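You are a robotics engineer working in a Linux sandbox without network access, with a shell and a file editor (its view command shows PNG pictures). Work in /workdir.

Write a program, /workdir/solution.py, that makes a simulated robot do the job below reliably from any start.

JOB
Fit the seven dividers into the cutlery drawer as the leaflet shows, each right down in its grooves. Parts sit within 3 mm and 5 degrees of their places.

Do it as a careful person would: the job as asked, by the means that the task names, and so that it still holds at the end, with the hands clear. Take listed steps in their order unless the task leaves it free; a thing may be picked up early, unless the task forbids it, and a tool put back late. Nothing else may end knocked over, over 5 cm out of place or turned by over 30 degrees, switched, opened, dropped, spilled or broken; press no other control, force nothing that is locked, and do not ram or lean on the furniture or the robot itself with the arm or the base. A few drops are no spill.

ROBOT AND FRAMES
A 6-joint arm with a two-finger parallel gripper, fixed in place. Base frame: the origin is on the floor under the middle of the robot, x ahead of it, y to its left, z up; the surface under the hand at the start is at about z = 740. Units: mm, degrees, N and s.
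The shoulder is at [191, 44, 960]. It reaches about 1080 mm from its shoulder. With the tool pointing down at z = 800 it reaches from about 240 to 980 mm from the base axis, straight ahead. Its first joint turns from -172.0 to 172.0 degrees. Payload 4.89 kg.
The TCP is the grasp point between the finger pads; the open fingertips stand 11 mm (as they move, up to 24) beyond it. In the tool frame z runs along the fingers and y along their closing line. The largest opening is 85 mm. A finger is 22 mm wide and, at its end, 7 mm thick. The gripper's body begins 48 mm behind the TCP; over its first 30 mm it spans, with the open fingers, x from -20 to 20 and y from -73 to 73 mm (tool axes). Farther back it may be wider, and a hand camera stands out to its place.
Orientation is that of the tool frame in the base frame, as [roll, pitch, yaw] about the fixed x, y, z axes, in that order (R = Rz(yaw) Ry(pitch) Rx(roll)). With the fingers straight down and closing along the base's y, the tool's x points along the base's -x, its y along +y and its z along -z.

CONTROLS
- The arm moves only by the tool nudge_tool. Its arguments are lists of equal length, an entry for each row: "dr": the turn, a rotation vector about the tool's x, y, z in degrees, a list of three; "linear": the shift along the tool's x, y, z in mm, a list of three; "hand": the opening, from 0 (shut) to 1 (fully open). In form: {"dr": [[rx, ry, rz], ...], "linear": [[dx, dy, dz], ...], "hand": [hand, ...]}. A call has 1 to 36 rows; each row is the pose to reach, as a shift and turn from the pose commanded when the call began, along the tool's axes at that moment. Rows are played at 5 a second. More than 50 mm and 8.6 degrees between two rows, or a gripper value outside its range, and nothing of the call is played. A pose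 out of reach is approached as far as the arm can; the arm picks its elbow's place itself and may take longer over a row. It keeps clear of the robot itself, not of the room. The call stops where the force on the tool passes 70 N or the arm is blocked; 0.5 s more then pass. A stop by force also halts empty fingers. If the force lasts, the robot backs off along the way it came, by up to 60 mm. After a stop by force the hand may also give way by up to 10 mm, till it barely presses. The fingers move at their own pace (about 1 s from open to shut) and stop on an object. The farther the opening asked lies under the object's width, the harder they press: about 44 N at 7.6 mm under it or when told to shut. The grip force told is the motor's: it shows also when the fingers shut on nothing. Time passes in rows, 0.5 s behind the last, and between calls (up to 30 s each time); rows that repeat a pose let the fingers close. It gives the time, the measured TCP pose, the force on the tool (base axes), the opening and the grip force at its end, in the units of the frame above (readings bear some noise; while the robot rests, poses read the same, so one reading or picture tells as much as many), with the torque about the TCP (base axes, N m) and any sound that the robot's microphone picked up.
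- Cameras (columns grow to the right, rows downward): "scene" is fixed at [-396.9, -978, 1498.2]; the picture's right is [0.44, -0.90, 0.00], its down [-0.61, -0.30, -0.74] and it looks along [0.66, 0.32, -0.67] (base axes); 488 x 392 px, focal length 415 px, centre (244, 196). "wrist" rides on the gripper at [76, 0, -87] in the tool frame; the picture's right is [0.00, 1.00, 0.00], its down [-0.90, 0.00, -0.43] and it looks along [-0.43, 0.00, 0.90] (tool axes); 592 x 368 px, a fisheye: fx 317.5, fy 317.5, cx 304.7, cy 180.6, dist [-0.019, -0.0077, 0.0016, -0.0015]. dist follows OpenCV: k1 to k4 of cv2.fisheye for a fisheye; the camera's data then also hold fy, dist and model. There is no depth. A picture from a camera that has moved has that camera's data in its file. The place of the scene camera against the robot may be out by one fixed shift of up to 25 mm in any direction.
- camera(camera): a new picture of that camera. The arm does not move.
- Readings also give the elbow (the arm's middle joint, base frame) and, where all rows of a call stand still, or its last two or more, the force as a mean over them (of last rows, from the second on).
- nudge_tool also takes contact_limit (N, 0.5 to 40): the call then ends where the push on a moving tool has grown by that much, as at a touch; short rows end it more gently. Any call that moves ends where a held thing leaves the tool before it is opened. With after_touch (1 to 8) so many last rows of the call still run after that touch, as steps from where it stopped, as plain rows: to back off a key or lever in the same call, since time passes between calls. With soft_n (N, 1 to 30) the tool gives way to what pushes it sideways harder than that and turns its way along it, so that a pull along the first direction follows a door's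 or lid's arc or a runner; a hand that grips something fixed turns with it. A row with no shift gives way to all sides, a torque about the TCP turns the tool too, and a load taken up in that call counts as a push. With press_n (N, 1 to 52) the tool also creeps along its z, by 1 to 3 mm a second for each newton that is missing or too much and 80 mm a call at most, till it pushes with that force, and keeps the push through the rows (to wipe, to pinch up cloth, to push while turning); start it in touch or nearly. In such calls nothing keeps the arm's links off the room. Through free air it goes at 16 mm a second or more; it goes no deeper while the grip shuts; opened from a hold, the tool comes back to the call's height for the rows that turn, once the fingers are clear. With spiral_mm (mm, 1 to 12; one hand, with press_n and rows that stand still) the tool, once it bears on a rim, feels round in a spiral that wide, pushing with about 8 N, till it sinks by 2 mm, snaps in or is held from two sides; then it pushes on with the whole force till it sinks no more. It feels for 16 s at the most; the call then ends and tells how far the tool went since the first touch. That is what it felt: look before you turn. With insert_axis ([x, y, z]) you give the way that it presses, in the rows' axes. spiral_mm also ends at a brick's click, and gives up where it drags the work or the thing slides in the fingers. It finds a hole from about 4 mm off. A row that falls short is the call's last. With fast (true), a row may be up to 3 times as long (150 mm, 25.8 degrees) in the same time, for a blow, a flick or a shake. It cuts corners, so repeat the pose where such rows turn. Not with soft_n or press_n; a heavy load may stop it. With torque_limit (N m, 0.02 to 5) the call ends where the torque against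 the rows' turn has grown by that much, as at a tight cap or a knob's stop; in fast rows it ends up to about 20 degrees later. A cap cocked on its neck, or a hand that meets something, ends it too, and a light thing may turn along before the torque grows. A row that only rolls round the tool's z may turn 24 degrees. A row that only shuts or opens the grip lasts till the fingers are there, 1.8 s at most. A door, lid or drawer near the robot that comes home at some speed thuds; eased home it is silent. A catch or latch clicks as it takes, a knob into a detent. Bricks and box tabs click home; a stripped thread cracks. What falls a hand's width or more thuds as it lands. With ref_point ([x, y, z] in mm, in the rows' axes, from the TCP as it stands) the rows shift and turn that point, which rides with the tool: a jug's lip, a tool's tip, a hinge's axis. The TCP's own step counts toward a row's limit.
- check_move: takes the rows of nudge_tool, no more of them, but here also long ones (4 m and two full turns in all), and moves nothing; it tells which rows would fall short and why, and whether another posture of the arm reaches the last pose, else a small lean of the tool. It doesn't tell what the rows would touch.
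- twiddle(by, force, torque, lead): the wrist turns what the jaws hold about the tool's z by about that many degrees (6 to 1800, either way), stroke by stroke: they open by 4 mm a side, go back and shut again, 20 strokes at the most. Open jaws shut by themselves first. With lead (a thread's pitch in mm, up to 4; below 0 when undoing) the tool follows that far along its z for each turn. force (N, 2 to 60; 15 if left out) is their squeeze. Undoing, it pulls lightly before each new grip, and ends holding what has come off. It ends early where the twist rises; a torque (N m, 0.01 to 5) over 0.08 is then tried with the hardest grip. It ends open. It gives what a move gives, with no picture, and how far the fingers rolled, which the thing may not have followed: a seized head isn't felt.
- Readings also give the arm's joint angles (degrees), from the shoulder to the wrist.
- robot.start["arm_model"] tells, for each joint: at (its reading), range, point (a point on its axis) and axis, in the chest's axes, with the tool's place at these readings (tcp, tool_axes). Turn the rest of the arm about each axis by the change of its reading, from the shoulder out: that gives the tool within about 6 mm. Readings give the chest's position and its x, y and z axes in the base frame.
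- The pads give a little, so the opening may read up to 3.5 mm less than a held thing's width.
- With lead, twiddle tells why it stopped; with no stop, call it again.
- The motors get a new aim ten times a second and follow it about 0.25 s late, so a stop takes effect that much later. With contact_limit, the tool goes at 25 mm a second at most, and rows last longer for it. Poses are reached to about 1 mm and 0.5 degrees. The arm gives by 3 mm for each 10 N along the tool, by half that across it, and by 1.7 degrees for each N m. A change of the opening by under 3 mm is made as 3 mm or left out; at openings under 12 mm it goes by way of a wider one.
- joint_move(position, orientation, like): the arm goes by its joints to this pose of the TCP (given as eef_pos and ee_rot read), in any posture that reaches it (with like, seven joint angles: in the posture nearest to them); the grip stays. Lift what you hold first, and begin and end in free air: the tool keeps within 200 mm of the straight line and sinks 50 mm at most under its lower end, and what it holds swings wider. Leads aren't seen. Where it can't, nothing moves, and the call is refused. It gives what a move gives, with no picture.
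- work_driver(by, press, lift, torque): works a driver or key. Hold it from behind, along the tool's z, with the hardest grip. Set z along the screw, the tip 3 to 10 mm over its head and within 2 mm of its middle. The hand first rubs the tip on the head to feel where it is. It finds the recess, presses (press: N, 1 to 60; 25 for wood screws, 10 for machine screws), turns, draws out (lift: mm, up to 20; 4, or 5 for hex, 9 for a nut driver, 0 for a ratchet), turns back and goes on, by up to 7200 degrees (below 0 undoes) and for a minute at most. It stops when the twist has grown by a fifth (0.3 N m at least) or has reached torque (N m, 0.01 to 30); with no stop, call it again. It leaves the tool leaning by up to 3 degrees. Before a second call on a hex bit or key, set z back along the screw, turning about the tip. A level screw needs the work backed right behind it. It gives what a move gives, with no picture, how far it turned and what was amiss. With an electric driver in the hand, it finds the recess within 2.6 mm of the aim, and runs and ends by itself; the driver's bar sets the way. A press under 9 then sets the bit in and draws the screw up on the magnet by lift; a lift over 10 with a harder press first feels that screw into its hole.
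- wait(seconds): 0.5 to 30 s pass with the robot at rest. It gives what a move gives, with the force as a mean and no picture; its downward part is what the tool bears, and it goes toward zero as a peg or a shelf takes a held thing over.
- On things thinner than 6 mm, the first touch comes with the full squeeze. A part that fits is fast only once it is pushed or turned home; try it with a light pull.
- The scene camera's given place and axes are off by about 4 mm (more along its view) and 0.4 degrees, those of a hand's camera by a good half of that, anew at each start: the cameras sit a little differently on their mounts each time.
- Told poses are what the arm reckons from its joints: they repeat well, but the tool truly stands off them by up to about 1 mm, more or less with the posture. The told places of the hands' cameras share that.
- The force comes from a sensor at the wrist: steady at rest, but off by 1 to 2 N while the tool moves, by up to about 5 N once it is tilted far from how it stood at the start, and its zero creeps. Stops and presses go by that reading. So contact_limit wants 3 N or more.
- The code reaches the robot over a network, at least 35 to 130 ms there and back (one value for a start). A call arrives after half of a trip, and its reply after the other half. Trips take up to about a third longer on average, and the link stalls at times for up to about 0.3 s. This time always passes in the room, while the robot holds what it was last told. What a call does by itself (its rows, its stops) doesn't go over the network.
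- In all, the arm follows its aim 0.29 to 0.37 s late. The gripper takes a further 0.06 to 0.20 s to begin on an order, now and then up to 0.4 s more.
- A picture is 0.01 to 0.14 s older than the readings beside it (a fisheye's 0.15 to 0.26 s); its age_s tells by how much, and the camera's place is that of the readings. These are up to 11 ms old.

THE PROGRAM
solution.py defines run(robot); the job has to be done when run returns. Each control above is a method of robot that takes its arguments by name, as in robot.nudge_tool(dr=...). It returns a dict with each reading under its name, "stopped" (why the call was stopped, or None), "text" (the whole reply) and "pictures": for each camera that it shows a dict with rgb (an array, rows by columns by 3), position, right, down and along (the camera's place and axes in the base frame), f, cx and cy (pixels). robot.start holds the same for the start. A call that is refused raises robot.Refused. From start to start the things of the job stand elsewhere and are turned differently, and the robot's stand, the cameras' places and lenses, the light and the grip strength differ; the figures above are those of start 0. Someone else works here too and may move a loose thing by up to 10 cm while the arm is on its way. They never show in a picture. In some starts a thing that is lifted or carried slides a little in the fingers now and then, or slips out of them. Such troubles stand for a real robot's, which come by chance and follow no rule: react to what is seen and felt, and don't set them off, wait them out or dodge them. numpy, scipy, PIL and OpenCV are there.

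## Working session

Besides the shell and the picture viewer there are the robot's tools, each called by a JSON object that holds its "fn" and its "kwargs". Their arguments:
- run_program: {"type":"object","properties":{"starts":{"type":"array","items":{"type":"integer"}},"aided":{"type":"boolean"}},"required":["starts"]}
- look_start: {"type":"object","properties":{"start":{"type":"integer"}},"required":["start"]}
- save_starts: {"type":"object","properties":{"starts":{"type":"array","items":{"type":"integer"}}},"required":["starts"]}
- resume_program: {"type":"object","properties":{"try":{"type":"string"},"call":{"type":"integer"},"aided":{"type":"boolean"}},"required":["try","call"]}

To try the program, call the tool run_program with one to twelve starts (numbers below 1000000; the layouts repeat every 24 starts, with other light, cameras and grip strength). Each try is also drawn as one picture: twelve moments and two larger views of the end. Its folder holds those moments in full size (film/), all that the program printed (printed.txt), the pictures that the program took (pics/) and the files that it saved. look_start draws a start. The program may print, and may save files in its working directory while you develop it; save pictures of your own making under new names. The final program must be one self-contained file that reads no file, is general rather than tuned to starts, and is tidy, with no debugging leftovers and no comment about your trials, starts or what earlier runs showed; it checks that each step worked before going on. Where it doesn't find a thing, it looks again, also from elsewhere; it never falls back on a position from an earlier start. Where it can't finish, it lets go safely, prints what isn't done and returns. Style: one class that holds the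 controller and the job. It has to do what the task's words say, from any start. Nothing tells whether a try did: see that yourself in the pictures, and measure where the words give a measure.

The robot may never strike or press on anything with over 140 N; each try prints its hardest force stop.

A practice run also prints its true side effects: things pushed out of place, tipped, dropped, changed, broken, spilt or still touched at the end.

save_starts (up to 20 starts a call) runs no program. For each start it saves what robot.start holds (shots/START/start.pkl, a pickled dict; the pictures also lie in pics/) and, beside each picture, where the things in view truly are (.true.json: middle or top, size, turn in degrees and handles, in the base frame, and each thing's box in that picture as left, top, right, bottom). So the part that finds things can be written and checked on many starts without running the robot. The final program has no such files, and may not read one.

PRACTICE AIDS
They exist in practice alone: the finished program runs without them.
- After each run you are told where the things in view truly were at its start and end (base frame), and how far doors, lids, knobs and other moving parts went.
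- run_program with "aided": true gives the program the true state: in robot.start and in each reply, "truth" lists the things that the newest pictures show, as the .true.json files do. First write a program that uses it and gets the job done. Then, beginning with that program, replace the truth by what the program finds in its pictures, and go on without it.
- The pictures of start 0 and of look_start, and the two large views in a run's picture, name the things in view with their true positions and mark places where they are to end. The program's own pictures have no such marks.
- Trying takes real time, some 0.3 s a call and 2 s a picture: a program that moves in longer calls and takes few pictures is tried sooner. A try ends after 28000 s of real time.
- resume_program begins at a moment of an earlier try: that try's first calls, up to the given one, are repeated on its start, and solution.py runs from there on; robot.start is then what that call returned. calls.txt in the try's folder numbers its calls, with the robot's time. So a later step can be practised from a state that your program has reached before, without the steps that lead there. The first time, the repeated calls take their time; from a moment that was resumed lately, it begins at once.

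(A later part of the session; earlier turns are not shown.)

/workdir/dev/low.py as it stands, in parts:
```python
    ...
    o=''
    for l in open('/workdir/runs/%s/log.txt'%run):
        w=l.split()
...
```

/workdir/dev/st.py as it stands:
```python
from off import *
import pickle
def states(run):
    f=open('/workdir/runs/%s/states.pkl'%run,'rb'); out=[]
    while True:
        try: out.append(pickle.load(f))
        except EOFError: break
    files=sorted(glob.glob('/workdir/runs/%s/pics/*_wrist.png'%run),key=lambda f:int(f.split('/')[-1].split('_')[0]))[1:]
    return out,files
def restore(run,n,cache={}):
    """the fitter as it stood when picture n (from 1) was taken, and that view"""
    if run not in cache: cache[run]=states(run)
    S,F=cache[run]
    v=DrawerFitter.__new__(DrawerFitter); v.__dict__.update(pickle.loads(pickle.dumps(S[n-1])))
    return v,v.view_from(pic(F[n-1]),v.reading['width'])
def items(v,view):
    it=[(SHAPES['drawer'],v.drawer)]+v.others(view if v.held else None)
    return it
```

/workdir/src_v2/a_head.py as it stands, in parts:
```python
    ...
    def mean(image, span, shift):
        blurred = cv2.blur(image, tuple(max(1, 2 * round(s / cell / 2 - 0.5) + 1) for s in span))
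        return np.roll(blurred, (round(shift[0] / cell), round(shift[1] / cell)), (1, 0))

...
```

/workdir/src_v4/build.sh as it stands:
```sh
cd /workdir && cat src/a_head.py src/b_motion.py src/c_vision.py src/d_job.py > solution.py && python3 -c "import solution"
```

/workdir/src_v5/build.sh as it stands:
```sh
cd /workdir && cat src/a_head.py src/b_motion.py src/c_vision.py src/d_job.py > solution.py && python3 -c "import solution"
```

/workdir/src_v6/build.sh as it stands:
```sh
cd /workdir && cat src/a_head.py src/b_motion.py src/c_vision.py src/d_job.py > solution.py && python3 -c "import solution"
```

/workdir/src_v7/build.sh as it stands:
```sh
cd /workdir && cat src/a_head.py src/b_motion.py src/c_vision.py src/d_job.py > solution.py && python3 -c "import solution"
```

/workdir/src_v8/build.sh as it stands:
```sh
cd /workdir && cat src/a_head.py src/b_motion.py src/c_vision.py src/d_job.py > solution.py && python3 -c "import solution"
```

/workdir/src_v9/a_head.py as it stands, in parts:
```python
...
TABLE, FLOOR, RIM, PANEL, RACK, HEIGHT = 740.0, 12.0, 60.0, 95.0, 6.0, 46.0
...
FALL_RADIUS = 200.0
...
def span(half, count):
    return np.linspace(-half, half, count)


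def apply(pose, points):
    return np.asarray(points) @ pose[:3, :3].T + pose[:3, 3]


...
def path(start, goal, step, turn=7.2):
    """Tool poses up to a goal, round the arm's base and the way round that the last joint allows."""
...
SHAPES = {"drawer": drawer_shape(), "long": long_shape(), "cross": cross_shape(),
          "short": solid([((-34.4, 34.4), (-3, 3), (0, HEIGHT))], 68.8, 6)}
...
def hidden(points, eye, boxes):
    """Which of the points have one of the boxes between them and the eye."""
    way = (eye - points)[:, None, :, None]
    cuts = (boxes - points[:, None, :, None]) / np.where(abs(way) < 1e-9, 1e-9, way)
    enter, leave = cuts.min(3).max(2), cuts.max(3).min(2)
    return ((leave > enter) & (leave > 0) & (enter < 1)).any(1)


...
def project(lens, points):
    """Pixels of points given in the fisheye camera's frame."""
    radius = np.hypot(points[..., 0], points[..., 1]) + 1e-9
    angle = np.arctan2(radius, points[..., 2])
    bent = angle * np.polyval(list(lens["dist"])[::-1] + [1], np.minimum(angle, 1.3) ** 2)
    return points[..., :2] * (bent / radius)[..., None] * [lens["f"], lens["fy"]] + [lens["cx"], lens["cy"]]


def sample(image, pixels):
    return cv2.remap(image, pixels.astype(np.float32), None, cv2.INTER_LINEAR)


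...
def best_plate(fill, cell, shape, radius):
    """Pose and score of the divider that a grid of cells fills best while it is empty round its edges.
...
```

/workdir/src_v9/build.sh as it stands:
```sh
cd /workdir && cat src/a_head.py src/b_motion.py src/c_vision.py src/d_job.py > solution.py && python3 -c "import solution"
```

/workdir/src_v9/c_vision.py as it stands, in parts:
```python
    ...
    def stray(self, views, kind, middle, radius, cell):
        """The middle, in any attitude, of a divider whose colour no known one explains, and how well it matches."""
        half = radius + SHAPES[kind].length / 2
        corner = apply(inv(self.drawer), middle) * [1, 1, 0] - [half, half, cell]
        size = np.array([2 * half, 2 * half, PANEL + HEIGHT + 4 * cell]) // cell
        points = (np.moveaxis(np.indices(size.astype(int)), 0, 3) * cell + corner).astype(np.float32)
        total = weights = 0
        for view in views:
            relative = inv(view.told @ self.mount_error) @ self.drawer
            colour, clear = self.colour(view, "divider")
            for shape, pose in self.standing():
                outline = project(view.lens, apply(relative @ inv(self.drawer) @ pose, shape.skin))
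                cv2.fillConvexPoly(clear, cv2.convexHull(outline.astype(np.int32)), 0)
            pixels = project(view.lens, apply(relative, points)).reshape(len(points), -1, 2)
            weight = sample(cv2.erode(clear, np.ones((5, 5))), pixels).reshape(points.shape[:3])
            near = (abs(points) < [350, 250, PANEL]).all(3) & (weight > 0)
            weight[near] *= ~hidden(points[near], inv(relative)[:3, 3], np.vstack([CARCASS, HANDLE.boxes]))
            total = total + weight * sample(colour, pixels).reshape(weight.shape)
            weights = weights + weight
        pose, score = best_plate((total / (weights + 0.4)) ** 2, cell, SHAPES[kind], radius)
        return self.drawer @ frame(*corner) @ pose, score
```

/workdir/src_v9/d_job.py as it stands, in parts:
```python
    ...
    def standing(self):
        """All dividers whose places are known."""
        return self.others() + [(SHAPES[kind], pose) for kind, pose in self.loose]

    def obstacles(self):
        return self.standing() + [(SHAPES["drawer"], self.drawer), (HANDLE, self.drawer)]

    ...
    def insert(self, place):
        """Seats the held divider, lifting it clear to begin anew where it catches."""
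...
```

{"fn": "run_program", "kwargs": {"starts": [12,5,19,3], "aided": true}}

```text
start 12: the program ran to its end; ended at 2423 s after 1088 calls; force stops 0; side effects: none; picture: runs/041_start12/film.png
truly, at the start (base frame, mm): cutlery drawer middle [385.0, -528.0, 787.0], turned -135.0 degrees; long divider middle [170.0, -754.0, 769.0], turned -49.0 degrees; long divider middle [133.0, -785.0, 769.0], turned -49.0 degrees; cross divider middle [-22.0, -793.0, 769.0], turned -140.0 degrees; short divider middle [570.0, -234.0, 769.0], turned -111.0 degrees; short divider middle [672.0, -273.0, 769.0], turned -111.0 degrees; short divider middle [550.0, -284.0, 769.0], turned -111.0 degrees; short divider middle [653.0, -324.0, 769.0], turned -111.0 degrees; divider rack middle [611.0, -279.0, 749.0], turned -111.0 degrees
truly, at the end (base frame, mm): cutlery drawer middle [406.0, -515.0, 787.0], turned -137.0 degrees; long divider middle [412.0, -560.0, 775.0], turned -137.0 degrees; long divider middle [361.0, -506.0, 775.0], turned -137.0 degrees; cross divider middle [463.0, -472.0, 780.0], turned -137.0 degrees; short divider middle [444.0, -580.0, 775.0], turned -137.0 degrees; short divider middle [532.0, -499.0, 775.0], turned -137.0 degrees; short divider middle [438.0, -487.0, 800.0], turned -137.0 degrees; leaflet middle [692.0, -744.0, 873.0], turned -136.0 degrees; divider rack middle [610.0, -275.0, 749.0], turned -111.0 degrees
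Not done: divider 3, a cross one, is not seen right down in its grooves.
Not done: divider 6, a short one, is not seen right down in its grooves.
Not done: divider 7, a short one, is not seen right down in its grooves.

start 5: the program ran to its end; ended at 4018 s after 1687 calls; force stops 0; side effects: none; picture: runs/041_start5/film.png
truly, at the start (base frame, mm): cutlery drawer middle [403.0, -572.0, 787.0], turned -130.0 degrees; long divider middle [222.0, -803.0, 769.0], turned -47.0 degrees; long divider middle [187.0, -835.0, 769.0], turned -47.0 degrees; cross divider middle [102.0, -889.0, 769.0], turned -137.0 degrees; short divider middle [702.0, -334.0, 769.0], turned -146.0 degrees; short divider middle [763.0, -426.0, 769.0], turned -146.0 degrees; short divider middle [657.0, -364.0, 769.0], turned -146.0 degrees; short divider middle [718.0, -456.0, 769.0], turned -146.0 degrees
truly, at the end (base frame, mm): cutlery drawer middle [403.0, -572.0, 787.0], turned -130.0 degrees; long divider middle [413.0, -616.0, 775.0], turned -130.0 degrees; long divider middle [358.0, -569.0, 775.0], turned -130.0 degrees; cross divider middle [341.0, -646.0, 775.0], turned 50.0 degrees; short divider middle [633.0, -374.0, 757.0], turned -136.0 degrees; short divider middle [594.0, -498.0, 858.0], turned -133.0 degrees; short divider middle [525.0, -539.0, 775.0], turned -129.0 degrees; short divider middle [448.0, -632.0, 775.0], turned -129.0 degrees; leaflet middle [599.0, -830.0, 873.0], turned -132.0 degrees; divider rack middle [673.0, -408.0, 749.0], turned -136.0 degrees
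Not done: divider 6, a short one, is not seen right down in its grooves.
Not done: divider 7, a short one, is not seen right down in its grooves.

start 19: the program ran to its end; ended at 3880 s after 1597 calls; force stops 0; side effects: none; picture: runs/041_start19/film.png
truly, at the start (base frame, mm): cutlery drawer middle [620.0, -347.0, 787.0], turned -92.0 degrees; long divider middle [574.0, -630.0, 769.0], turned 4.0 degrees; long divider middle [577.0, -677.0, 769.0], turned 4.0 degrees; cross divider middle [564.0, -761.0, 769.0], turned -84.0 degrees; short divider middle [548.0, 56.0, 769.0], turned -79.0 degrees; short divider middle [656.0, 77.0, 769.0], turned -79.0 degrees; short divider middle [559.0, 3.0, 769.0], turned -79.0 degrees; short divider middle [667.0, 24.0, 769.0], turned -79.0 degrees; divider rack middle [607.0, 40.0, 749.0], turned -79.0 degrees
truly, at the end (base frame, mm): cutlery drawer middle [631.0, -346.0, 787.0], turned -90.0 degrees; long divider middle [668.0, -372.0, 775.0], turned -90.0 degrees; long divider middle [595.0, -372.0, 775.0], turned -90.0 degrees; cross divider middle [631.0, -443.0, 775.0], turned 90.0 degrees; short divider middle [704.0, -242.0, 775.0], turned 90.0 degrees; short divider middle [754.0, -82.0, 743.0], turned 93.0 degrees; short divider middle [704.0, -362.0, 775.0], turned 90.0 degrees; short divider middle [631.0, -302.0, 775.0], turned -90.0 degrees; leaflet middle [956.0, -300.0, 873.0], turned -104.0 degrees; divider rack middle [607.0, 40.0, 749.0], turned -79.0 degrees
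Not done: divider 7, a short one, is not seen right down in its grooves.

start 3: the program ran to its end; ended at 2816 s after 1227 calls; force stops 1, the hardest at 70 N; side effects: none; picture: runs/041_start3/film.png
truly, at the start (base frame, mm): cutlery drawer middle [405.0, -665.0, 787.0], turned -125.0 degrees; long divider middle [209.0, -890.0, 769.0], turned -43.0 degrees; long divider middle [176.0, -925.0, 769.0], turned -43.0 degrees; cross divider middle [-7.0, -905.0, 769.0], turned -138.0 degrees; short divider middle [630.0, -289.0, 769.0], turned -171.0 degrees; short divider middle [648.0, -397.0, 769.0], turned -171.0 degrees; short divider middle [577.0, -297.0, 769.0], turned -171.0 degrees; short divider middle [595.0, -406.0, 769.0], turned -171.0 degrees
truly, at the end (base frame, mm): cutlery drawer middle [405.0, -665.0, 787.0], turned -125.0 degrees; long divider middle [420.0, -707.0, 775.0], turned -125.0 degrees; long divider middle [360.0, -665.0, 775.0], turned -125.0 degrees; cross divider middle [350.0, -744.0, 775.0], turned 55.0 degrees; short divider middle [456.0, -720.0, 775.0], turned 55.0 degrees; short divider middle [524.0, -621.0, 775.0], turned 55.0 degrees; short divider middle [430.0, -629.0, 775.0], turned -124.0 degrees; divider rack middle [611.0, -349.0, 749.0], turned -170.0 degrees
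Not done: divider 7, a short one, is not seen right down in its grooves.
```

```bash
cd /workdir; python3 dev/rec4.py 041 | cut -c1-700; grep -n "passed its limit" runs/041_start3/log.txt | cut -c1-120
```

```text
start12:
  long IN
  long drop3/21 R(333,0,25) @-0/0 IN
  cross drop6/22 R(361,-71,2) @-83/-1 d-4 d7G46 set @90/-0 d14G46 set @0/-0 IN
  short drop9/18 R(-249,-43,21) @-1/-1 IN
  short drop7/21 R(-324,53,5) @-82/-0 d9G69 set @90/-0 d13G46 set @0/0 IN
  short R(35,-99,48) @-7/1 R(26,-103,35) @2/-5 R(30,-103,34) @-16/0 d14G6 set @-1/-13 drop5/20 R(-21,3,40) @54/11 left takefail R(-412,-45,5) @86/4 d6G46 set @90/0 d14G46 set @-0/-0 IN press press press press press press R(-75,1,45) @-76/48 press press press
  final
start19:
  long IN
  long drop3/22 R(283,-29,20) @-90/-0 d14G46 set @-90/0 d14G46 set @-0/-0 IN
  cross drop3/20 R(351,-58,6) @-90/-0 d-5 d-5 d-5 slide(-50,-6)>(16.5,0.4,2.7) @-97/0 d0 d0 d-0 slide(-30,-3)>(4.1,0.6,1.3) @-84/0 d0 d-0 d0 slide(-30,-2)>(28.7,0.1,3.) @-89/-0 d0 d0 d-0 slide(30,1)>(-6.1,0.5,1.9) @-90/-0 d1G0 d1G0 d1 slide(50,2)>(-33.7,0.4,1.8) R(374,-60,2) @90/0 d1 d0 d1 slide(-50,-1)>(49.,-0.5,1.6) @89/-0 d0 d-0 d0 slide(-30,-2)>(24.7,-0.3,1.6) @90/0 d1G0 d0 d0 slide(30,0)>(-29.3,0.1,1.8) @-90/0 d6G46 set @89/-0 d15G46 set R(-209,-73,120) @0/0 IN
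  short drop7/20 R(-340,-23,3) @-90/1 d7G69 set @-91/1 d14G46 set @-0/-0 IN
  short drop4/23 R(-339,-22,2) @81/-0 d-4 d-4 d5G46 set @-90/-0 d14G46 set @0/-0 IN
  short R(30,-103,40) @121/85 drop11/21 R(-381,38,43) @-0/-0 IN
  short R(38,-95,49) @-6/2 takefail R(36,-96,49) @-2/-3 takefail takefail takefail R(33,-96,48) @2/0 takefail R(40,-99,46) @-6/-5 R(36,-96,49) @-44/82 d-7 d-12 d-17 R(36,-96,49) @-31/79 d-15 d-17 d-11 R(37,-97,47) @-1/-1
  final
start3:
  long IN
  long drop5/20 R(312,-34,15) @70/0 d13G46 set @90/-0 d14G46 set @1/-0 IN
  cross drop9/21 R(265,-157,19) @-90/9 d5G46 set @89/-0 d14G46 set @0/-0 IN
  short drop6/20 R(-378,-114,3) @90/-0 d6G46 set @90/0 d14G46 set @-0/-0 IN
  short drop5/25 R(-413,-23,14) @90/-11 d12G46 set @-90/0 d13G46 set @-0/0 IN
  short R(26,-103,40) @-18/2 drop5/17 R(-347,-36,11) @65/0 d4G46 set @90/0 d14G46 set @1/-0 IN
  short drop9/17 R(-233,-8,13) @-10/6 R(-238,-10,22) @-34/5 R(-233,-9,18) @-14/6 R(-150,-104,42) @-78/5 R(-237,-15,20) @-13/6 R(-236,-9,17) @-32/3 slide(-27,3)>(0.3,-0.1,-36.8) @17/-10
  final
start5:
  long insfail insfail insfail R(268,14,24) @-0/-0 insfail insfail insfail left R(70,47,64) @-1/-8 IN
  long drop8/20 R(278,5,20) @90/0 d14G46 set @90/-0 d14G46 set @0/-0 insfail IN
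  cross drop11/20 R(232,-1,7) @65/0 d-48 d-53 slide(-4,-70)>(6.7,-1.1,-0.6) @-68/-1 d-52 d-52 slide(5,70)>(-69.9,-1.1,0.4) @-68/-0 d-50 d-53 slide(8,70)>(-70.,-0.6,4.3) @-83/-0 slide(49,-6)>(-39.3,0.4,-0.3) @83/-0 d5G46 set R(-210,-67,98) @-90/0 d14G46 set @-0/-0 IN
  short drop3/15 R(-348,61,33) @-1/0 left takefail IN
  short R(-410,83,25) @-9/-0 drop4/21 R(-371,74,16) @-68/1 d-7 d-7 d-7 slide(-44,15)>(0.1,46.3,1.9) @-69/0 d-7 d-7 d-7 slide(45,-14)>(45.4,0.3,-3.2) @-69/0 d-7 d-7 d-7 slide(-9,-69)>(14.3,0.8,0.3) @69/-0 d-8 d-6 d-7 slide(9,69)>(-6.6,0.5,-0.2) @69/-0 d-7 d-7 d-4 R(-325,52,12) @69/-0 d-6 d-6 d-4 IN
  short R(30,-104,34) @1/2 R(35,-97,49) @1/-1 R(30,-104,35) @-10/-4 R(30,-104,40) @99/-81 drop9/19 R(-327,50,16) @69/-0 d-8 d-8 d-8 R(-325,52,11) @69/0 d-7 d-6 d-4
  final
990:STOP stopped in row 19: the force on the tool passed its limit at 70 N (the readings are from after the stop); the c
```

```bash
cd /workdir; python3 - <<'E'
import glob,re,numpy as np
num=lambda s:[float(x) for x in re.findall(r'-?\d+\.?\d*(?:e[-+]\d+)?',s)]
for d in sorted(glob.glob('runs/0[34]*_*')):
    try: L=open(d+'/log.txt').read().split('\n')
    except: continue
    n=0; fresh=False
    for i,l in enumerate(L):
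        if l.startswith('  pic '): n+=1
        if l.startswith('calibrated'): fresh=True
        if l.startswith('====='): fresh=False
        if l.startswith('RECOVER'):
            x=num(l); p=x[4:7]
            if abs(p[0])<200 and abs(p[1])<112 and p[2]<70:
                loc=[m for m in L[i+1:i+22] if m.startswith('  located')]
                s=num(loc[0]) if loc else None
                print(d[5:],'pic',n,l.split()[1],'fresh' if fresh else 'STALE',x[0],p,'|',s and (s[0],s[1:3]))
E
```

```text
032_start12 pic 104 cross fresh 0.39 [71.0, 6.0, 66.0] | (0.5, [0.75, 0.55])
032_start12 pic 125 cross fresh 0.44 [70.0, 6.0, 66.0] | (0.5, [0.77, 0.64])
032_start19 pic 137 short fresh 0.62 [-149.0, 69.0, 42.0] | (0.67, [0.74, 0.69])
032_start19 pic 158 short fresh 0.65 [-149.0, 69.0, 42.0] | (0.67, [0.77, 0.62])
032_start19 pic 179 short fresh 0.63 [-148.0, 69.0, 42.0] | (0.68, [0.69, 0.67])
032_start5 pic 129 short fresh 0.71 [-153.0, 65.0, 38.0] | (0.84, [0.89, 0.97])
032_start5 pic 216 short fresh 0.65 [-129.0, 68.0, 65.0] | (0.59, [0.89, 0.95])
036_start8 pic 273 short fresh 0.62 [-113.0, -86.0, 39.0] | (0.84, [0.88, 0.93])
038_start8 pic 237 short STALE 0.33 [35.0, -99.0, 45.0] | (0.18, [0.57, 0.51])
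038_start8 pic 258 short fresh 0.34 [36.0, -99.0, 45.0] | (0.16, [0.47, 0.52])
038_start8 pic 279 short fresh 0.32 [36.0, -98.0, 45.0] | (0.19, [0.55, 0.45])
038_start8 pic 300 short fresh 0.3 [36.0, -98.0, 45.0] | (0.16, [0.53, 0.44])
041_start12 pic 168 short STALE 0.37 [35.0, -99.0, 48.0] | (0.28, [0.53, 0.51])
041_start12 pic 189 short fresh 0.47 [26.0, -103.0, 35.0] | (0.3, [0.54, 0.57])
041_start12 pic 210 short fresh 0.47 [30.0, -103.0, 34.0] | (0.3, [0.56, 0.51])
041_start12 pic 240 short fresh 0.77 [-21.0, 3.0, 40.0] | (0.77, [0.83, 0.59])
041_start12 pic 327 short fresh 0.69 [-75.0, 1.0, 45.0] | (0.68, [0.52, 0.5])
041_start19 pic 268 short STALE 0.46 [30.0, -103.0, 40.0] | (0.31, [0.55, 0.55])
041_start19 pic 318 short STALE 0.41 [38.0, -95.0, 49.0] | (0.28, [0.62, 0.58])
041_start19 pic 341 short fresh 0.45 [36.0, -96.0, 49.0] | (0.25, [0.72, 0.52])
041_start19 pic 365 short fresh 0.4 [33.0, -96.0, 48.0] | (0.26, [0.63, 0.65])
041_start19 pic 388 short fresh 0.46 [40.0, -99.0, 46.0] | (0.29, [0.55, 0.55])
041_start19 pic 409 short fresh 0.44 [36.0, -96.0, 49.0] | (0.29, [0.56, 0.65])
041_start19 pic 430 short fresh 0.44 [36.0, -96.0, 49.0] | (0.28, [0.6, 0.53])
041_start19 pic 451 short fresh 0.47 [37.0, -97.0, 47.0] | (0.29, [0.61, 0.69])
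041_start3 pic 192 short STALE 0.44 [26.0, -103.0, 40.0] | (0.19, [0.56, 0.43])
041_start3 pic 338 short fresh 0.28 [-150.0, -104.0, 42.0] | (0.08, [0.14, 0.14])
041_start5 pic 67 long fresh 0.56 [70.0, 47.0, 64.0] | (0.52, [0.74, 0.52])
041_start5 pic 354 short STALE 0.47 [30.0, -104.0, 34.0] | (0.32, [0.64, 0.46])
041_start5 pic 376 short fresh 0.5 [35.0, -97.0, 49.0] | (0.33, [0.82, 0.0])
041_start5 pic 398 short fresh 0.52 [30.0, -104.0, 35.0] | (0.33, [0.53, 0.56])
041_start5 pic 419 short fresh 0.5 [30.0, -104.0, 40.0] | (0.29, [0.44, 0.22])
```

```bash
cd /workdir; for s in 3 12 19 5; do echo == $s; grep "=====\|candidate short\|measure short\|RECOVER\|DROP" runs/041_start$s/log.txt | awk '/measure short/{m=$3;next} /candidate/{print $0, m;next} {print}' | sed -n '/===== short/,$p' | head -24 | cut -c1-90 | paste -sd'|' | sed 's/  candidate short//g; s/ \+/ /g' | fold -w 230; done
```

```text
== 3
===== short [-130. 73.6] 853.6|DROP at 6 of 20| 0.8 [ 630. -289.] 99 [0.83]| 0.78 [ 647. -397.] 98 [0.85]| 0.76 [ 594. -406.] 99 [0.82]|RECOVER short 0.71 [ 510. -310. 743.] [-378. -114. 3.]|===== short [-10. 73.6] 1181.3|DROP at 
5 of 25| 0.65 [ 655. -432.] 104 [0.81]|RECOVER short 0.79 [ 605. -333. 754.] [-413. -23. 14.]|===== short [-70. 0.] 1509.3|RECOVER short 0.44 [ 290. -649. 779.] [ 26. -103. 40.]| 0.78 [ 593. -407.] 101 [0.8]| 0.77 [ 655. -433.] 10
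5 [0.76]|DROP at 5 of 17| 0.75 [ 654. -432.] 105 [0.76]|RECOVER short 0.52 [ 558. -380. 750.] [-347. -36. 11.]|===== short [-130. -73.6] 1940.2|DROP at 9 of 17|RECOVER short 0.51 [ 516. -489. 753.] [-233. -8. 13.]|RECOVER short 0.
52 [ 517. -485. 762.] [-238. -10. 22.]|RECOVER short 0.56 [ 515. -489. 758.] [-233. -9. 18.]|RECOVER short 0.28 [ 389. -503. 782.] [-150. -104. 42.]|RECOVER short 0.32 [ 513. -482. 759.] [-237. -15. 20.]
== 12
===== short [-130. 73.6] 700.6|DROP at 9 of 18| 0.88 [ 671. -274.] 159 [0.85]| 0.79 [ 652. -324.] 159 [0.88]| 0.78 [ 550. -285.] 159 [0.82]|RECOVER short 0.44 [ 513. -341. 761.] [-249. -43. 21.]|===== short [-10. 73.6] 900.2|DROP 
at 7 of 21| 0.64 [ 652. -324.] 159 [0.83]|RECOVER short 0.8 [ 634. -357. 745.] [-324. 53. 5.]|===== short [-70. 0.] 1236.7|RECOVER short 0.37 [ 272. -500. 788.] [ 35. -99. 48.]| 0.83 [ 653. -324.] 159 [0.73]|RECOVER short 0.47 [ 2
75. -491. 775.] [ 26. -103. 35.]| 0.88 [ 652. -324.] 159 [0.87]|RECOVER short 0.47 [ 272. -494. 775.] [ 30. -103. 34.]|DROP at 5 of 20| 0.83 [ 652. -325.] 159 [0.84]|RECOVER short 0.77 [ 404. -521. 780.] [-21. 3. 40.]| 0.78 [ 652.
 -324.] 159 [0.85]|RECOVER short 0.81 [ 659. -221. 745.] [-412. -45. 5.]|RECOVER short 0.69 [ 443. -482. 785.] [-75. 1. 45.]|===== final check 2385.9
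== 19
===== short [-130. 73.6] 1910.6|DROP at 7 of 20| 0.89 [657. 77.] 11 [0.77]| 0.83 [559. 2.] 11 [0.76]| 0.83 [667. 23.] 12 [0.84]|RECOVER short 0.78 [608. -32. 742.] [-340. -23. 3.]|===== short [-10. 73.6] 2234.5|DROP at 4 of 23|REC
OVER short 0.8 [608. -34. 742.] [-339. -22. 2.]|===== short [-70. 0.] 2571.1|RECOVER short 0.46 [ 516. -400. 779.] [ 30. -103. 40.]| 0.88 [657. 77.] 11 [0.8]| 0.81 [667. 24.] 11 [0.81]|DROP at 11 of 21|RECOVER short 0.31 [669. 6. 
783.] [-381. 38. 43.]|===== short [-130. -73.6] 2878.0|RECOVER short 0.41 [ 523. -408. 789.] [ 38. -95. 49.]|RECOVER short 0.45 [ 526. -406. 789.] [ 36. -96. 49.]|RECOVER short 0.4 [ 534. -405. 788.] [ 33. -96. 48.]|RECOVER short 
0.46 [ 533. -411. 786.] [ 40. -99. 46.]|RECOVER short 0.44 [ 536. -408. 789.] [ 36. -96. 49.]|RECOVER short 0.44 [ 536. -408. 789.] [ 36. -96. 49.]|RECOVER short 0.47 [ 534. -409. 787.] [ 37. -97. 47.]|===== final check 3839.0
== 5
===== short [-130. 73.6] 1982.5|DROP at 3 of 15| 0.81 [ 701. -335.] 124 [0.83]| 0.81 [ 762. -427.] 124 [0.89]| 0.74 [ 655. -365.] 123 [0.81]| 0.7 [ 717. -456.] 124 [0.74]|RECOVER short 0.59 [ 655. -365. 773.] [-348. 61. 33.]|=====
 short [-10. 73.6] 2197.1| 0.85 [ 706. -333.] 122 [0.61]| 0.79 [ 764. -426.] 121 [0.82]| 0.74 [ 719. -455.] 122 [0.82]|RECOVER short 0.69 [ 711. -331. 765.] [-410. 83. 25.]|DROP at 4 of 21| 0.72 [ 764. -426.] 122 [0.79]| 0.68 [ 71
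9. -455.] 123 [0.82]| 0.56 [ 668. -349.] 122 [0.49]|RECOVER short 0.76 [ 679. -356. 756.] [-371. 74. 16.]| 0.81 [ 731. -429.] 133 [0.9]| 0.68 [ 692. -466.] 133 [0.83]| 0.5 [ 613. -372.] 136 [0.47]|RECOVER short 0.8 [ 634. -377. 75
2.] [-325. 52. 12.]| 0.75 [ 731. -429.] 134 [0.79]| 0.68 [ 692. -466.] 134 [0.75]| 0.62 [ 608. -379.] 130 [0.45]
```

```bash
cd /workdir; sh src/build.sh; cd dev; cat > t50.py <<'E'
from st import *
def reds(v,views,pts,others):
    out=[]
    for w in views:
        cam=w.told@v.mount_error; P=apply(v.drawer,pts); seen=np.ones(len(P),bool)
        for b,where in [(w.fingers,w.tool)]+[(s.boxes,p) for s,p in others]:
            seen[seen]=~hidden(apply(inv(where),P[seen]),apply(inv(where),cam[:3,3]),b)
        px=project(w.lens,apply(inv(cam),P[seen])); px=px[(px>3).all(1)&(px<[588,364]).all(1)]
        if len(px): out+=list(sample(w.tint,px[None])[0,:,0]-v.wood)
    return np.round(np.percentile(out,[10,50,90]),2) if out else None
for run,n in (('041_start19',324),('041_start19',347),('041_start5',382),('041_start12',216),('041_start3',198),('038_start8',130),('036_start8',279),('032_start19',143),('032_start5',135)):
    views=[restore(run,k)[1] for k in range(n-5,n+1)]; v,_=restore(run,n); o=v.obstacles()
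    G=lambda x,y,z:np.array(list(product(x,y,z)),float)
    print(run,n,'wall',reds(v,views,G(np.linspace(0,60,9),[-104.5,104.5],[20,30,40,50]),o),
      'floor',reds(v,views,G(np.linspace(0,60,9),[-80,-70,70,80],[12.5]),o),
      'long side',reds(v,views,G(np.linspace(0,60,9),[-42.2,-31.2,31.2,42.2],[20,30,40,50]),o),
      'long top',reds(v,views,G(np.linspace(0,60,9),[-36.7,36.7],[58.5]),o),flush=True)
    restore.__defaults__[0].clear()
E
python3 t50.py
```

```text
041_start19 324 wall [0.03 0.06 0.17] floor [0.02 0.04 0.08] long side [0.1  0.21 0.26] long top [0.18 0.21 0.23]
041_start19 347 wall [0.03 0.06 0.14] floor [0.02 0.05 0.08] long side [0.11 0.21 0.26] long top [0.19 0.21 0.23]
041_start5 382 wall [0.04 0.07 0.16] floor [0.01 0.04 0.08] long side [0.1  0.22 0.27] long top [0.17 0.21 0.24]
041_start12 216 wall [0.03 0.05 0.16] floor [0.02 0.05 0.08] long side [0.1  0.21 0.27] long top [0.18 0.21 0.23]
041_start3 198 wall [0.02 0.04 0.16] floor [0.02 0.04 0.08] long side [0.08 0.19 0.26] long top [0.17 0.2  0.22]
038_start8 130 wall [0.01 0.03 0.05] floor [0.01 0.04 0.13] long side [0.21 0.25 0.27] long top [0.18 0.21 0.23]
036_start8 279 wall [0.02 0.05 0.15] floor [0.01 0.04 0.06] long side [0.13 0.23 0.26] long top [0.17 0.19 0.22]
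032_start19 143 wall [0.01 0.12 0.21] floor [0.01 0.05 0.08] long side [0.12 0.2  0.28] long top [0.11 0.15 0.2 ]
032_start5 135 wall [0.01 0.06 0.24] floor [0.01 0.04 0.07] long side [0.11 0.19 0.27] long top [0.1  0.16 0.22]
```

```bash
cd /workdir/dev; cat > /tmp/t4.py <<'E'
import sys; sys.path.insert(0,'/workdir/dev')
from st import *
run='041_start19'; ims=[]
v,_=restore(run,347)
for k in range(342,348):
    w=restore(run,k)[1]
    c=project(w.lens,apply(inv(w.told@v.mount_error)@v.drawer,np.array([[30,-100,40.]])))[0].astype(int)
    x=int(np.clip(c[0]-70,0,452)); y=int(np.clip(c[1]-70,0,228))
    a=w.lens['rgb'][y:y+140,x:x+140,::-1]; r=np.clip((w.tint[y:y+140,x:x+140,0]-v.wood)/0.3,0,1)
    m=cv2.applyColorMap((r*255).astype(np.uint8),cv2.COLORMAP_JET)
    ims.append(cv2.resize(np.vstack([a,m]),None,fx=1.5,fy=1.5))
cv2.imwrite('/tmp/a.png',np.hstack(ims))
E
python3 /tmp/t4.py
```

```text
(no output)
```

View /tmp/a.png

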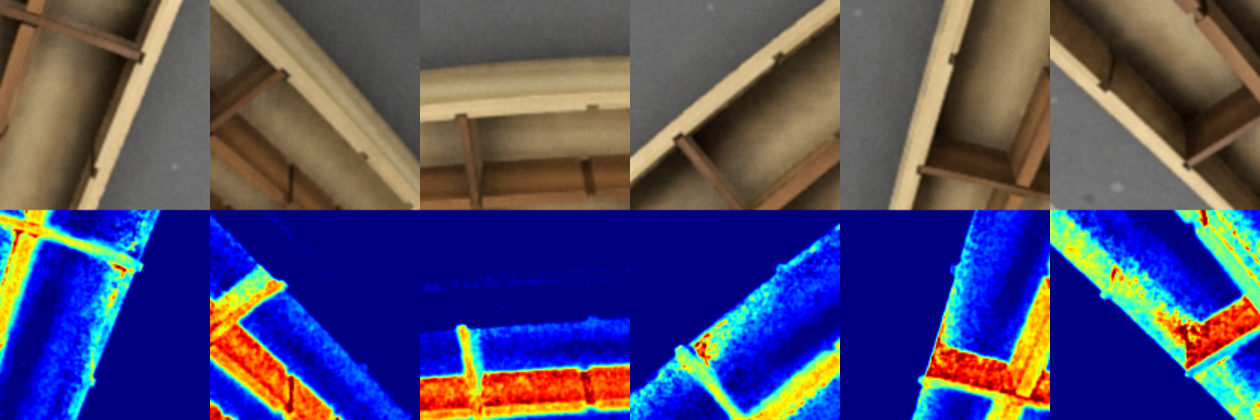

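```bash
cd /workdir/dev; cat > t51.py <<'E'
from st import *
import re
num=lambda s:[float(x) for x in re.findall(r'-?\d+\.?\d*(?:e[-+]\d+)?',s)]
keep={}
bp=solution.best_plate
def spy(fill,cell,shape,radius):
    pose,score=bp(fill,cell,shape,radius); half=shape.length/2
    pts=apply(pose,list(product(span(half-4,int(half/9)+2),span(shape.thickness/2-1,2),span(HEIGHT/2-4,3))))
    keep['in']=map_coordinates(fill,pts.T/cell,order=1).mean(); return pose,score
solution.best_plate=spy
for d in sys.argv[1:]:
    L=open('/workdir/runs/%s/log.txt'%d).read().split('\n'); n=0; seen=[]
    for i,l in enumerate(L):
        if l.startswith('  pic '): n+=1
        if l.startswith('  located') and L[i+1].startswith('  truth'):
            x=num(l); kind=l.split()[1]; p=np.array(x[9:12]); t=np.array(num(L[i+1])[:3]); ok=norm(p-t)<6
            if ok and any(norm(t-q)<12 for q in seen): continue
            seen.append(t)
            views=[restore(d,k)[1] for k in range(n-5,n+1)]; v,_=restore(d,n)
            m,s=v.stray(views,kind,p,60,3)
            print('T' if ok else 'F',d[4:],n,kind,'%.2f in %.2f'%(s,keep['in']),np.round(apply(inv(v.drawer),m[:3,3])),'err %.0f'%norm(m[:3,3]-t),flush=True)
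    restore.__defaults__[0].clear()
E
(python3 t51.py 041_start12 041_start19 032_start19 036_start8 > /tmp/o1.txt &  python3 t51.py 041_start5 041_start3 032_start5 036_start23 > /tmp/o2.txt; wait); cat /tmp/o1.txt /tmp/o2.txt | sort -k1,1 -k7,7n | awk '$1=="F" || n++<16'; cat /tmp/o1.txt /tmp/o2.txt | grep -c ^T
```

```text
F start3 344 short 0.09 in 0.10 [-152. -105.   39.] err 124
F start3 198 short 0.19 in 0.21 [  28. -101.   35.] err 179
F start19 347 short 0.27 in 0.29 [  29. -101.   34.] err 141
F start19 371 short 0.27 in 0.29 [  29. -100.   33.] err 140
F start12 174 short 0.28 in 0.30 [  40. -101.   43.] err 182
F start19 324 short 0.27 in 0.30 [  29. -100.   36.] err 140
F start19 436 short 0.28 in 0.30 [ 42. -99.  45.] err 149
F start19 415 short 0.29 in 0.31 [ 40. -99.  43.] err 147
F start12 216 short 0.30 in 0.32 [  29. -101.   31.] err 180
F start19 394 short 0.29 in 0.32 [  30. -100.   36.] err 141
F start5 425 short 0.30 in 0.32 [  25. -102.   33.] err 178
F start19 457 short 0.30 in 0.33 [ 39. -99.  43.] err 147
F start5 360 short 0.31 in 0.33 [  27. -100.   31.] err 177
F start12 195 short 0.33 in 0.34 [  29. -101.   31.] err 179
F start19 274 short 0.30 in 0.34 [ 39. -98.  42.] err 178
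F start5 382 short 0.32 in 0.34 [  30. -101.   32.] err 179
F start5 404 short 0.34 in 0.36 [  30. -101.   34.] err 178
F start3 387 short 0.45 in 0.47 [-235.   -6.   17.] err 10
F start3 393 short 0.47 in 0.47 [-238.   -7.   21.] err 10
F start3 322 short 0.45 in 0.48 [-234.   -6.   14.] err 11
F start3 280 short 0.49 in 0.49 [-236.   -7.   18.] err 10
F start3 301 short 0.49 in 0.49 [-237.   -7.   18.] err 10
F start3 365 short 0.46 in 0.50 [-234.   -7.   15.] err 10
F start12 222 short 0.49 in 0.62 [-113.  -74.   57.] err 149
F start12 333 short 0.69 in 0.72 [-90.   2.  36.] err 32
F start12 246 short 0.76 in 0.84 [-26.   2.  27.] err 74
T start12 87 cross 0.36 in 0.36 [-211. -117.  119.] err 1
T start5 79 long 0.42 in 0.44 [-214. -115.  118.] err 1
T start12 297 short 0.45 in 0.45 [-210. -115.  119.] err 1
T start19 87 cross 0.47 in 0.47 [-211. -115.  118.] err 4
T start3 56 long 0.46 in 0.47 [-211. -116.  118.] err 1
T start23 233 short 0.48 in 0.48 [-211. -118.  118.] err 1
T start5 228 short 0.48 in 0.48 [-210.  -69.  119.] err 1
T start5 116 long 0.46 in 0.49 [-212. -115.  117.] err 2
T start8 56 long 0.47 in 0.50 [-211. -116.  118.] err 1
T start23 75 cross 0.51 in 0.53 [389. -48.  24.] err 3
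T start12 81 cross 0.56 in 0.56 [-212.  -69.   98.] err 1
T start19 56 long 0.54 in 0.56 [-210. -119.  118.] err 1
T start5 73 long 0.51 in 0.56 [41. 41. 55.] err 8
T start3 87 cross 0.58 in 0.58 [ 264. -155.   19.] err 2
T start5 52 long 0.57 in 0.58 [-209.  -66.  100.] err 5
T start12 118 short 0.57 in 0.59 [-248.  -41.   18.] err 7
72
```

```bash
cd /workdir; python3 - <<'E'
def rep(a,b,n=1):
    global s
    assert s.count(a)==n,(a,s.count(a))
    s=s.replace(a,b)
p='src/c_vision.py'; s=open(p).read()
rep('''        pose, score = best_plate((total / (weights + 0.4)) ** 2, cell, SHAPES[kind], radius)
''','''        # Deep shadows in the drawer are reddish too, so there the views have to agree more.
        power = np.where((abs(points) < [202, 117, RIM + cell]).all(3), 5, 2)
        pose, score = best_plate((total / (weights + 0.4)) ** power, cell, SHAPES[kind], radius)
''')
open(p,'w').write(s)
E
sh src/build.sh; cd dev; cat > t52.py <<'E'
from st import *
import re
num=lambda s:[float(x) for x in re.findall(r'-?\d+\.?\d*(?:e[-+]\d+)?',s)]
for d in sys.argv[1:]:
    L=open('/workdir/runs/%s/log.txt'%d).read().split('\n'); n=0; seen=[]; fresh=False
    for i,l in enumerate(L):
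        if l.startswith('  pic '): n+=1
        if l.startswith('calibrated'): fresh=True; end=n
        if l.startswith('====='): fresh=False
        if l.startswith('RECOVER') and fresh:
            kind=l.split()[1]; x=num(l); p=np.array(x[1:4])
            if any(norm(p-q)<15 for q in seen): continue
            seen.append(p)
            views=[restore(d,k)[1] for k in range(end-12,end+1)]; v,_=restore(d,n+1); v0,_=restore(d,n)
            S=restore.__defaults__[0][d][0]; T={}
            for k in range(end-12,n+7):
                if k<=len(S): T[k]=[np.array(t['centre']) for t in (S[k-1]['truth'] or []) if t['name'].startswith(kind)]
            known=[apply(q,[0,0,23]) for _,q in v.standing()]
            strays=[c for k in T for c in T[k] if all(norm(c-q)>12 for q in known)]
            err=lambda m:min([norm(m[:3,3]-c) for c in strays] or [999])
            t=time.time()
            a,sa=v.stray(views,kind,v0.released_at,FALL_RADIUS,5); b,sb=v.stray(views,kind,v.drawer[:3,3],560,7)
            print(d[4:],n,kind,'was %.2f'%x[0],x[4:7],'| near %.2f err %.0f | all %.2f err %.0f'%(sa,err(a),sb,err(b)),np.round(apply(inv(v.drawer),b[:3,3])),'%.0fs'%(time.time()-t),flush=True)
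    restore.__defaults__[0].clear()
E
(python3 t52.py 041_start12 041_start19 032_start19 036_start8 > /tmp/o1.txt 2>&1 &  python3 t52.py 041_start5 041_start3 032_start5 > /tmp/o2.txt 2>&1; wait); cat /tmp/o1.txt /tmp/o2.txt | sed 's/\.0,/,/g; s/\.0\]/]/'
```

```text
start12 38 long was 0.64 [333, 0, 25] | near 0.63 err 1 | all 0.60 err 2 [329.   2.  30.] 9s
start12 69 cross was 0.76 [361, -71, 2] | near 0.76 err 5 | all 0.75 err 5 [361. -70.   2.] 6s
start12 112 short was 0.44 [-249, -43, 21] | near 0.44 err 4 | all 0.38 err 5 [-247.  -43.   21.] 5s
start12 143 short was 0.80 [-324, 53, 5] | near 0.80 err 1 | all 0.76 err 3 [-325.   55.    3.] 4s
start12 189 short was 0.47 [26, -103, 35] | near 0.26 err 292 | all 0.29 err 12 [-250.  -35.   17.] 6s
start12 240 short was 0.77 [-21, 3, 40] | near 0.66 err 205 | all 0.62 err 204 [-33.  -2.  46.] 6s
start12 279 short was 0.81 [-412, -45, 5] | near 0.81 err 2 | all 0.74 err 2 [-411.  -45.    6.] 5s
start12 327 short was 0.69 [-75, 1, 45] | near 0.55 err 43 | all 0.54 err 43 [-79. -14.  99.] 6s
start19 38 long was 0.78 [283, -29, 20] | near 0.78 err 4 | all 0.73 err 5 [283. -29.  19.] 9s
start19 81 cross was 0.76 [351, -58, 6] | near 0.76 err 4 | all 0.72 err 2 [351. -59.   8.] 6s
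start19 126 cross was 0.73 [374, -60, 2] | near 0.73 err 3 | all 0.71 err 6 [377. -56.   0.] 6s
start19 171 cross was 0.44 [-209, -73, 120] | near 0.44 err 10 | all 0.42 err 46 [-212.  -72.  117.] 6s
start19 202 short was 0.78 [-340, -23, 3] | near 0.78 err 1 | all 0.75 err 3 [-340.  -22.    0.] 5s
start19 305 short was 0.31 [-381, 38, 43] | near 0.75 err 3 | all 0.70 err 5 [-295.  129.   -0.] 5s
start19 341 short was 0.45 [36, -96, 49] | near 0.31 err 399 | all 0.71 err 4 [-293.  127.   -0.] 5s
start19 38 long was 0.59 [144, -21, 80] | near 0.58 err 4 | all 0.55 err 4 [144. -20.  82.] 10s
start19 69 cross was 0.76 [346, -40, 13] | near 0.76 err 6 | all 0.72 err 10 [340. -42.   7.] 7s
start19 137 short was 0.62 [-149, 69, 42] | near 0.44 err 2 | all 0.42 err 5 [-148.   69.   43.] 6s
start8 38 long was 0.74 [261, -19, 20] | near 0.74 err 2 | all 0.72 err 12 [267. -11.  15.] 10s
start8 81 cross was 0.77 [275, 61, 16] | near 0.77 err 1 | all 0.71 err 2 [275.  63.  16.] 8s
start8 139 cross was 0.48 [-213, -71, 97] | near 0.48 err 2 | all 0.47 err 6 [-210.  -75.  100.] 6s
start8 176 short was 0.56 [-346, -92, 23] | near 0.56 err 2 | all 0.57 err 2 [-347.  -93.   23.] 5s
start8 207 short was 0.63 [-332, -71, 3] | near 0.64 err 1 | all 0.59 err 2 [-333.  -71.    2.] 5s
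start8 273 short was 0.62 [-113, -86, 39] | near 0.47 err 19 | all 0.42 err 57 [-97. -78.  94.] 5s
start5 37 long was 0.58 [268, 14, 24] | near 0.58 err 6 | all 0.54 err 8 [269.  13.  22.] 9s
start5 67 long was 0.56 [70, 47, 64] | near 0.50 err 26 | all 0.50 err 3 [44. 42. 60.] 9s
start5 143 cross was 0.69 [232, -1, 7] | near 0.69 err 8 | all 0.66 err 8 [232.  -0.   8.] 6s
start5 188 cross was 0.54 [-210, -67, 98] | near 0.54 err 3 | all 0.47 err 2 [-210.  -68.   99.] 7s
start5 225 short was 0.59 [-348, 61, 33] | near 0.59 err 4 | all 0.54 err 3 [-348.   62.   31.] 5s
start5 257 short was 0.69 [-410, 83, 25] | near 0.69 err 4 | all 0.60 err 5 [-411.   81.   24.] 4s
start5 281 short was 0.76 [-371, 74, 16] | near 0.76 err 4 | all 0.72 err 7 [-370.   73.   11.] 5s
start5 326 short was 0.80 [-325, 52, 12] | near 0.80 err 7 | all 0.75 err 6 [-325.   51.   13.] 5s
start5 376 short was 0.50 [35, -97, 49] | near 0.38 err 393 | all 0.73 err 11 [-327.   54.    7.] 6s
start5 398 short was 0.52 [30, -104, 35] | near 0.31 err 391 | all 0.74 err 6 [-325.   52.   13.] 6s
start3 38 long was 0.69 [312, -34, 15] | near 0.69 err 14 | all 0.66 err 13 [311. -35.  16.] 10s
start3 81 cross was 0.71 [265, -157, 19] | near 0.71 err 2 | all 0.67 err 2 [ 265. -159.   19.] 7s
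start3 124 short was 0.71 [-378, -114, 3] | near 0.71 err 0 | all 0.67 err 2 [-379. -114.    3.] 5s
start3 167 short was 0.79 [-413, -23, 14] | near 0.79 err 2 | all 0.73 err 1 [-414.  -25.   15.] 4s
start3 231 short was 0.52 [-347, -36, 11] | near 0.52 err 2 | all 0.50 err 5 [-348.  -34.    8.] 5s
start3 274 short was 0.51 [-233, -8, 13] | near 0.51 err 10 | all 0.48 err 9 [-236.   -9.   18.] 6s
start3 338 short was 0.28 [-150, -104, 42] | near 0.24 err 14 | all 0.23 err 347 [104. -86.  89.] 6s
start5 40 long was 0.79 [213, -26, 60] | near 0.79 err 3 | all 0.75 err 1 [212. -28.  61.] 11s
start5 67 long was 0.68 [-206, -68, 102] | near 0.68 err 5 | all 0.66 err 4 [-205.  -70.  102.] 10s
start5 129 short was 0.71 [-153, 65, 38] | near 0.55 err 4 | all 0.51 err 5 [-151.   69.   34.] 5s
start5 216 short was 0.65 [-129, 68, 65] | near 0.59 err 2 | all 0.54 err 6 [-130.   63.   67.] 6s
```

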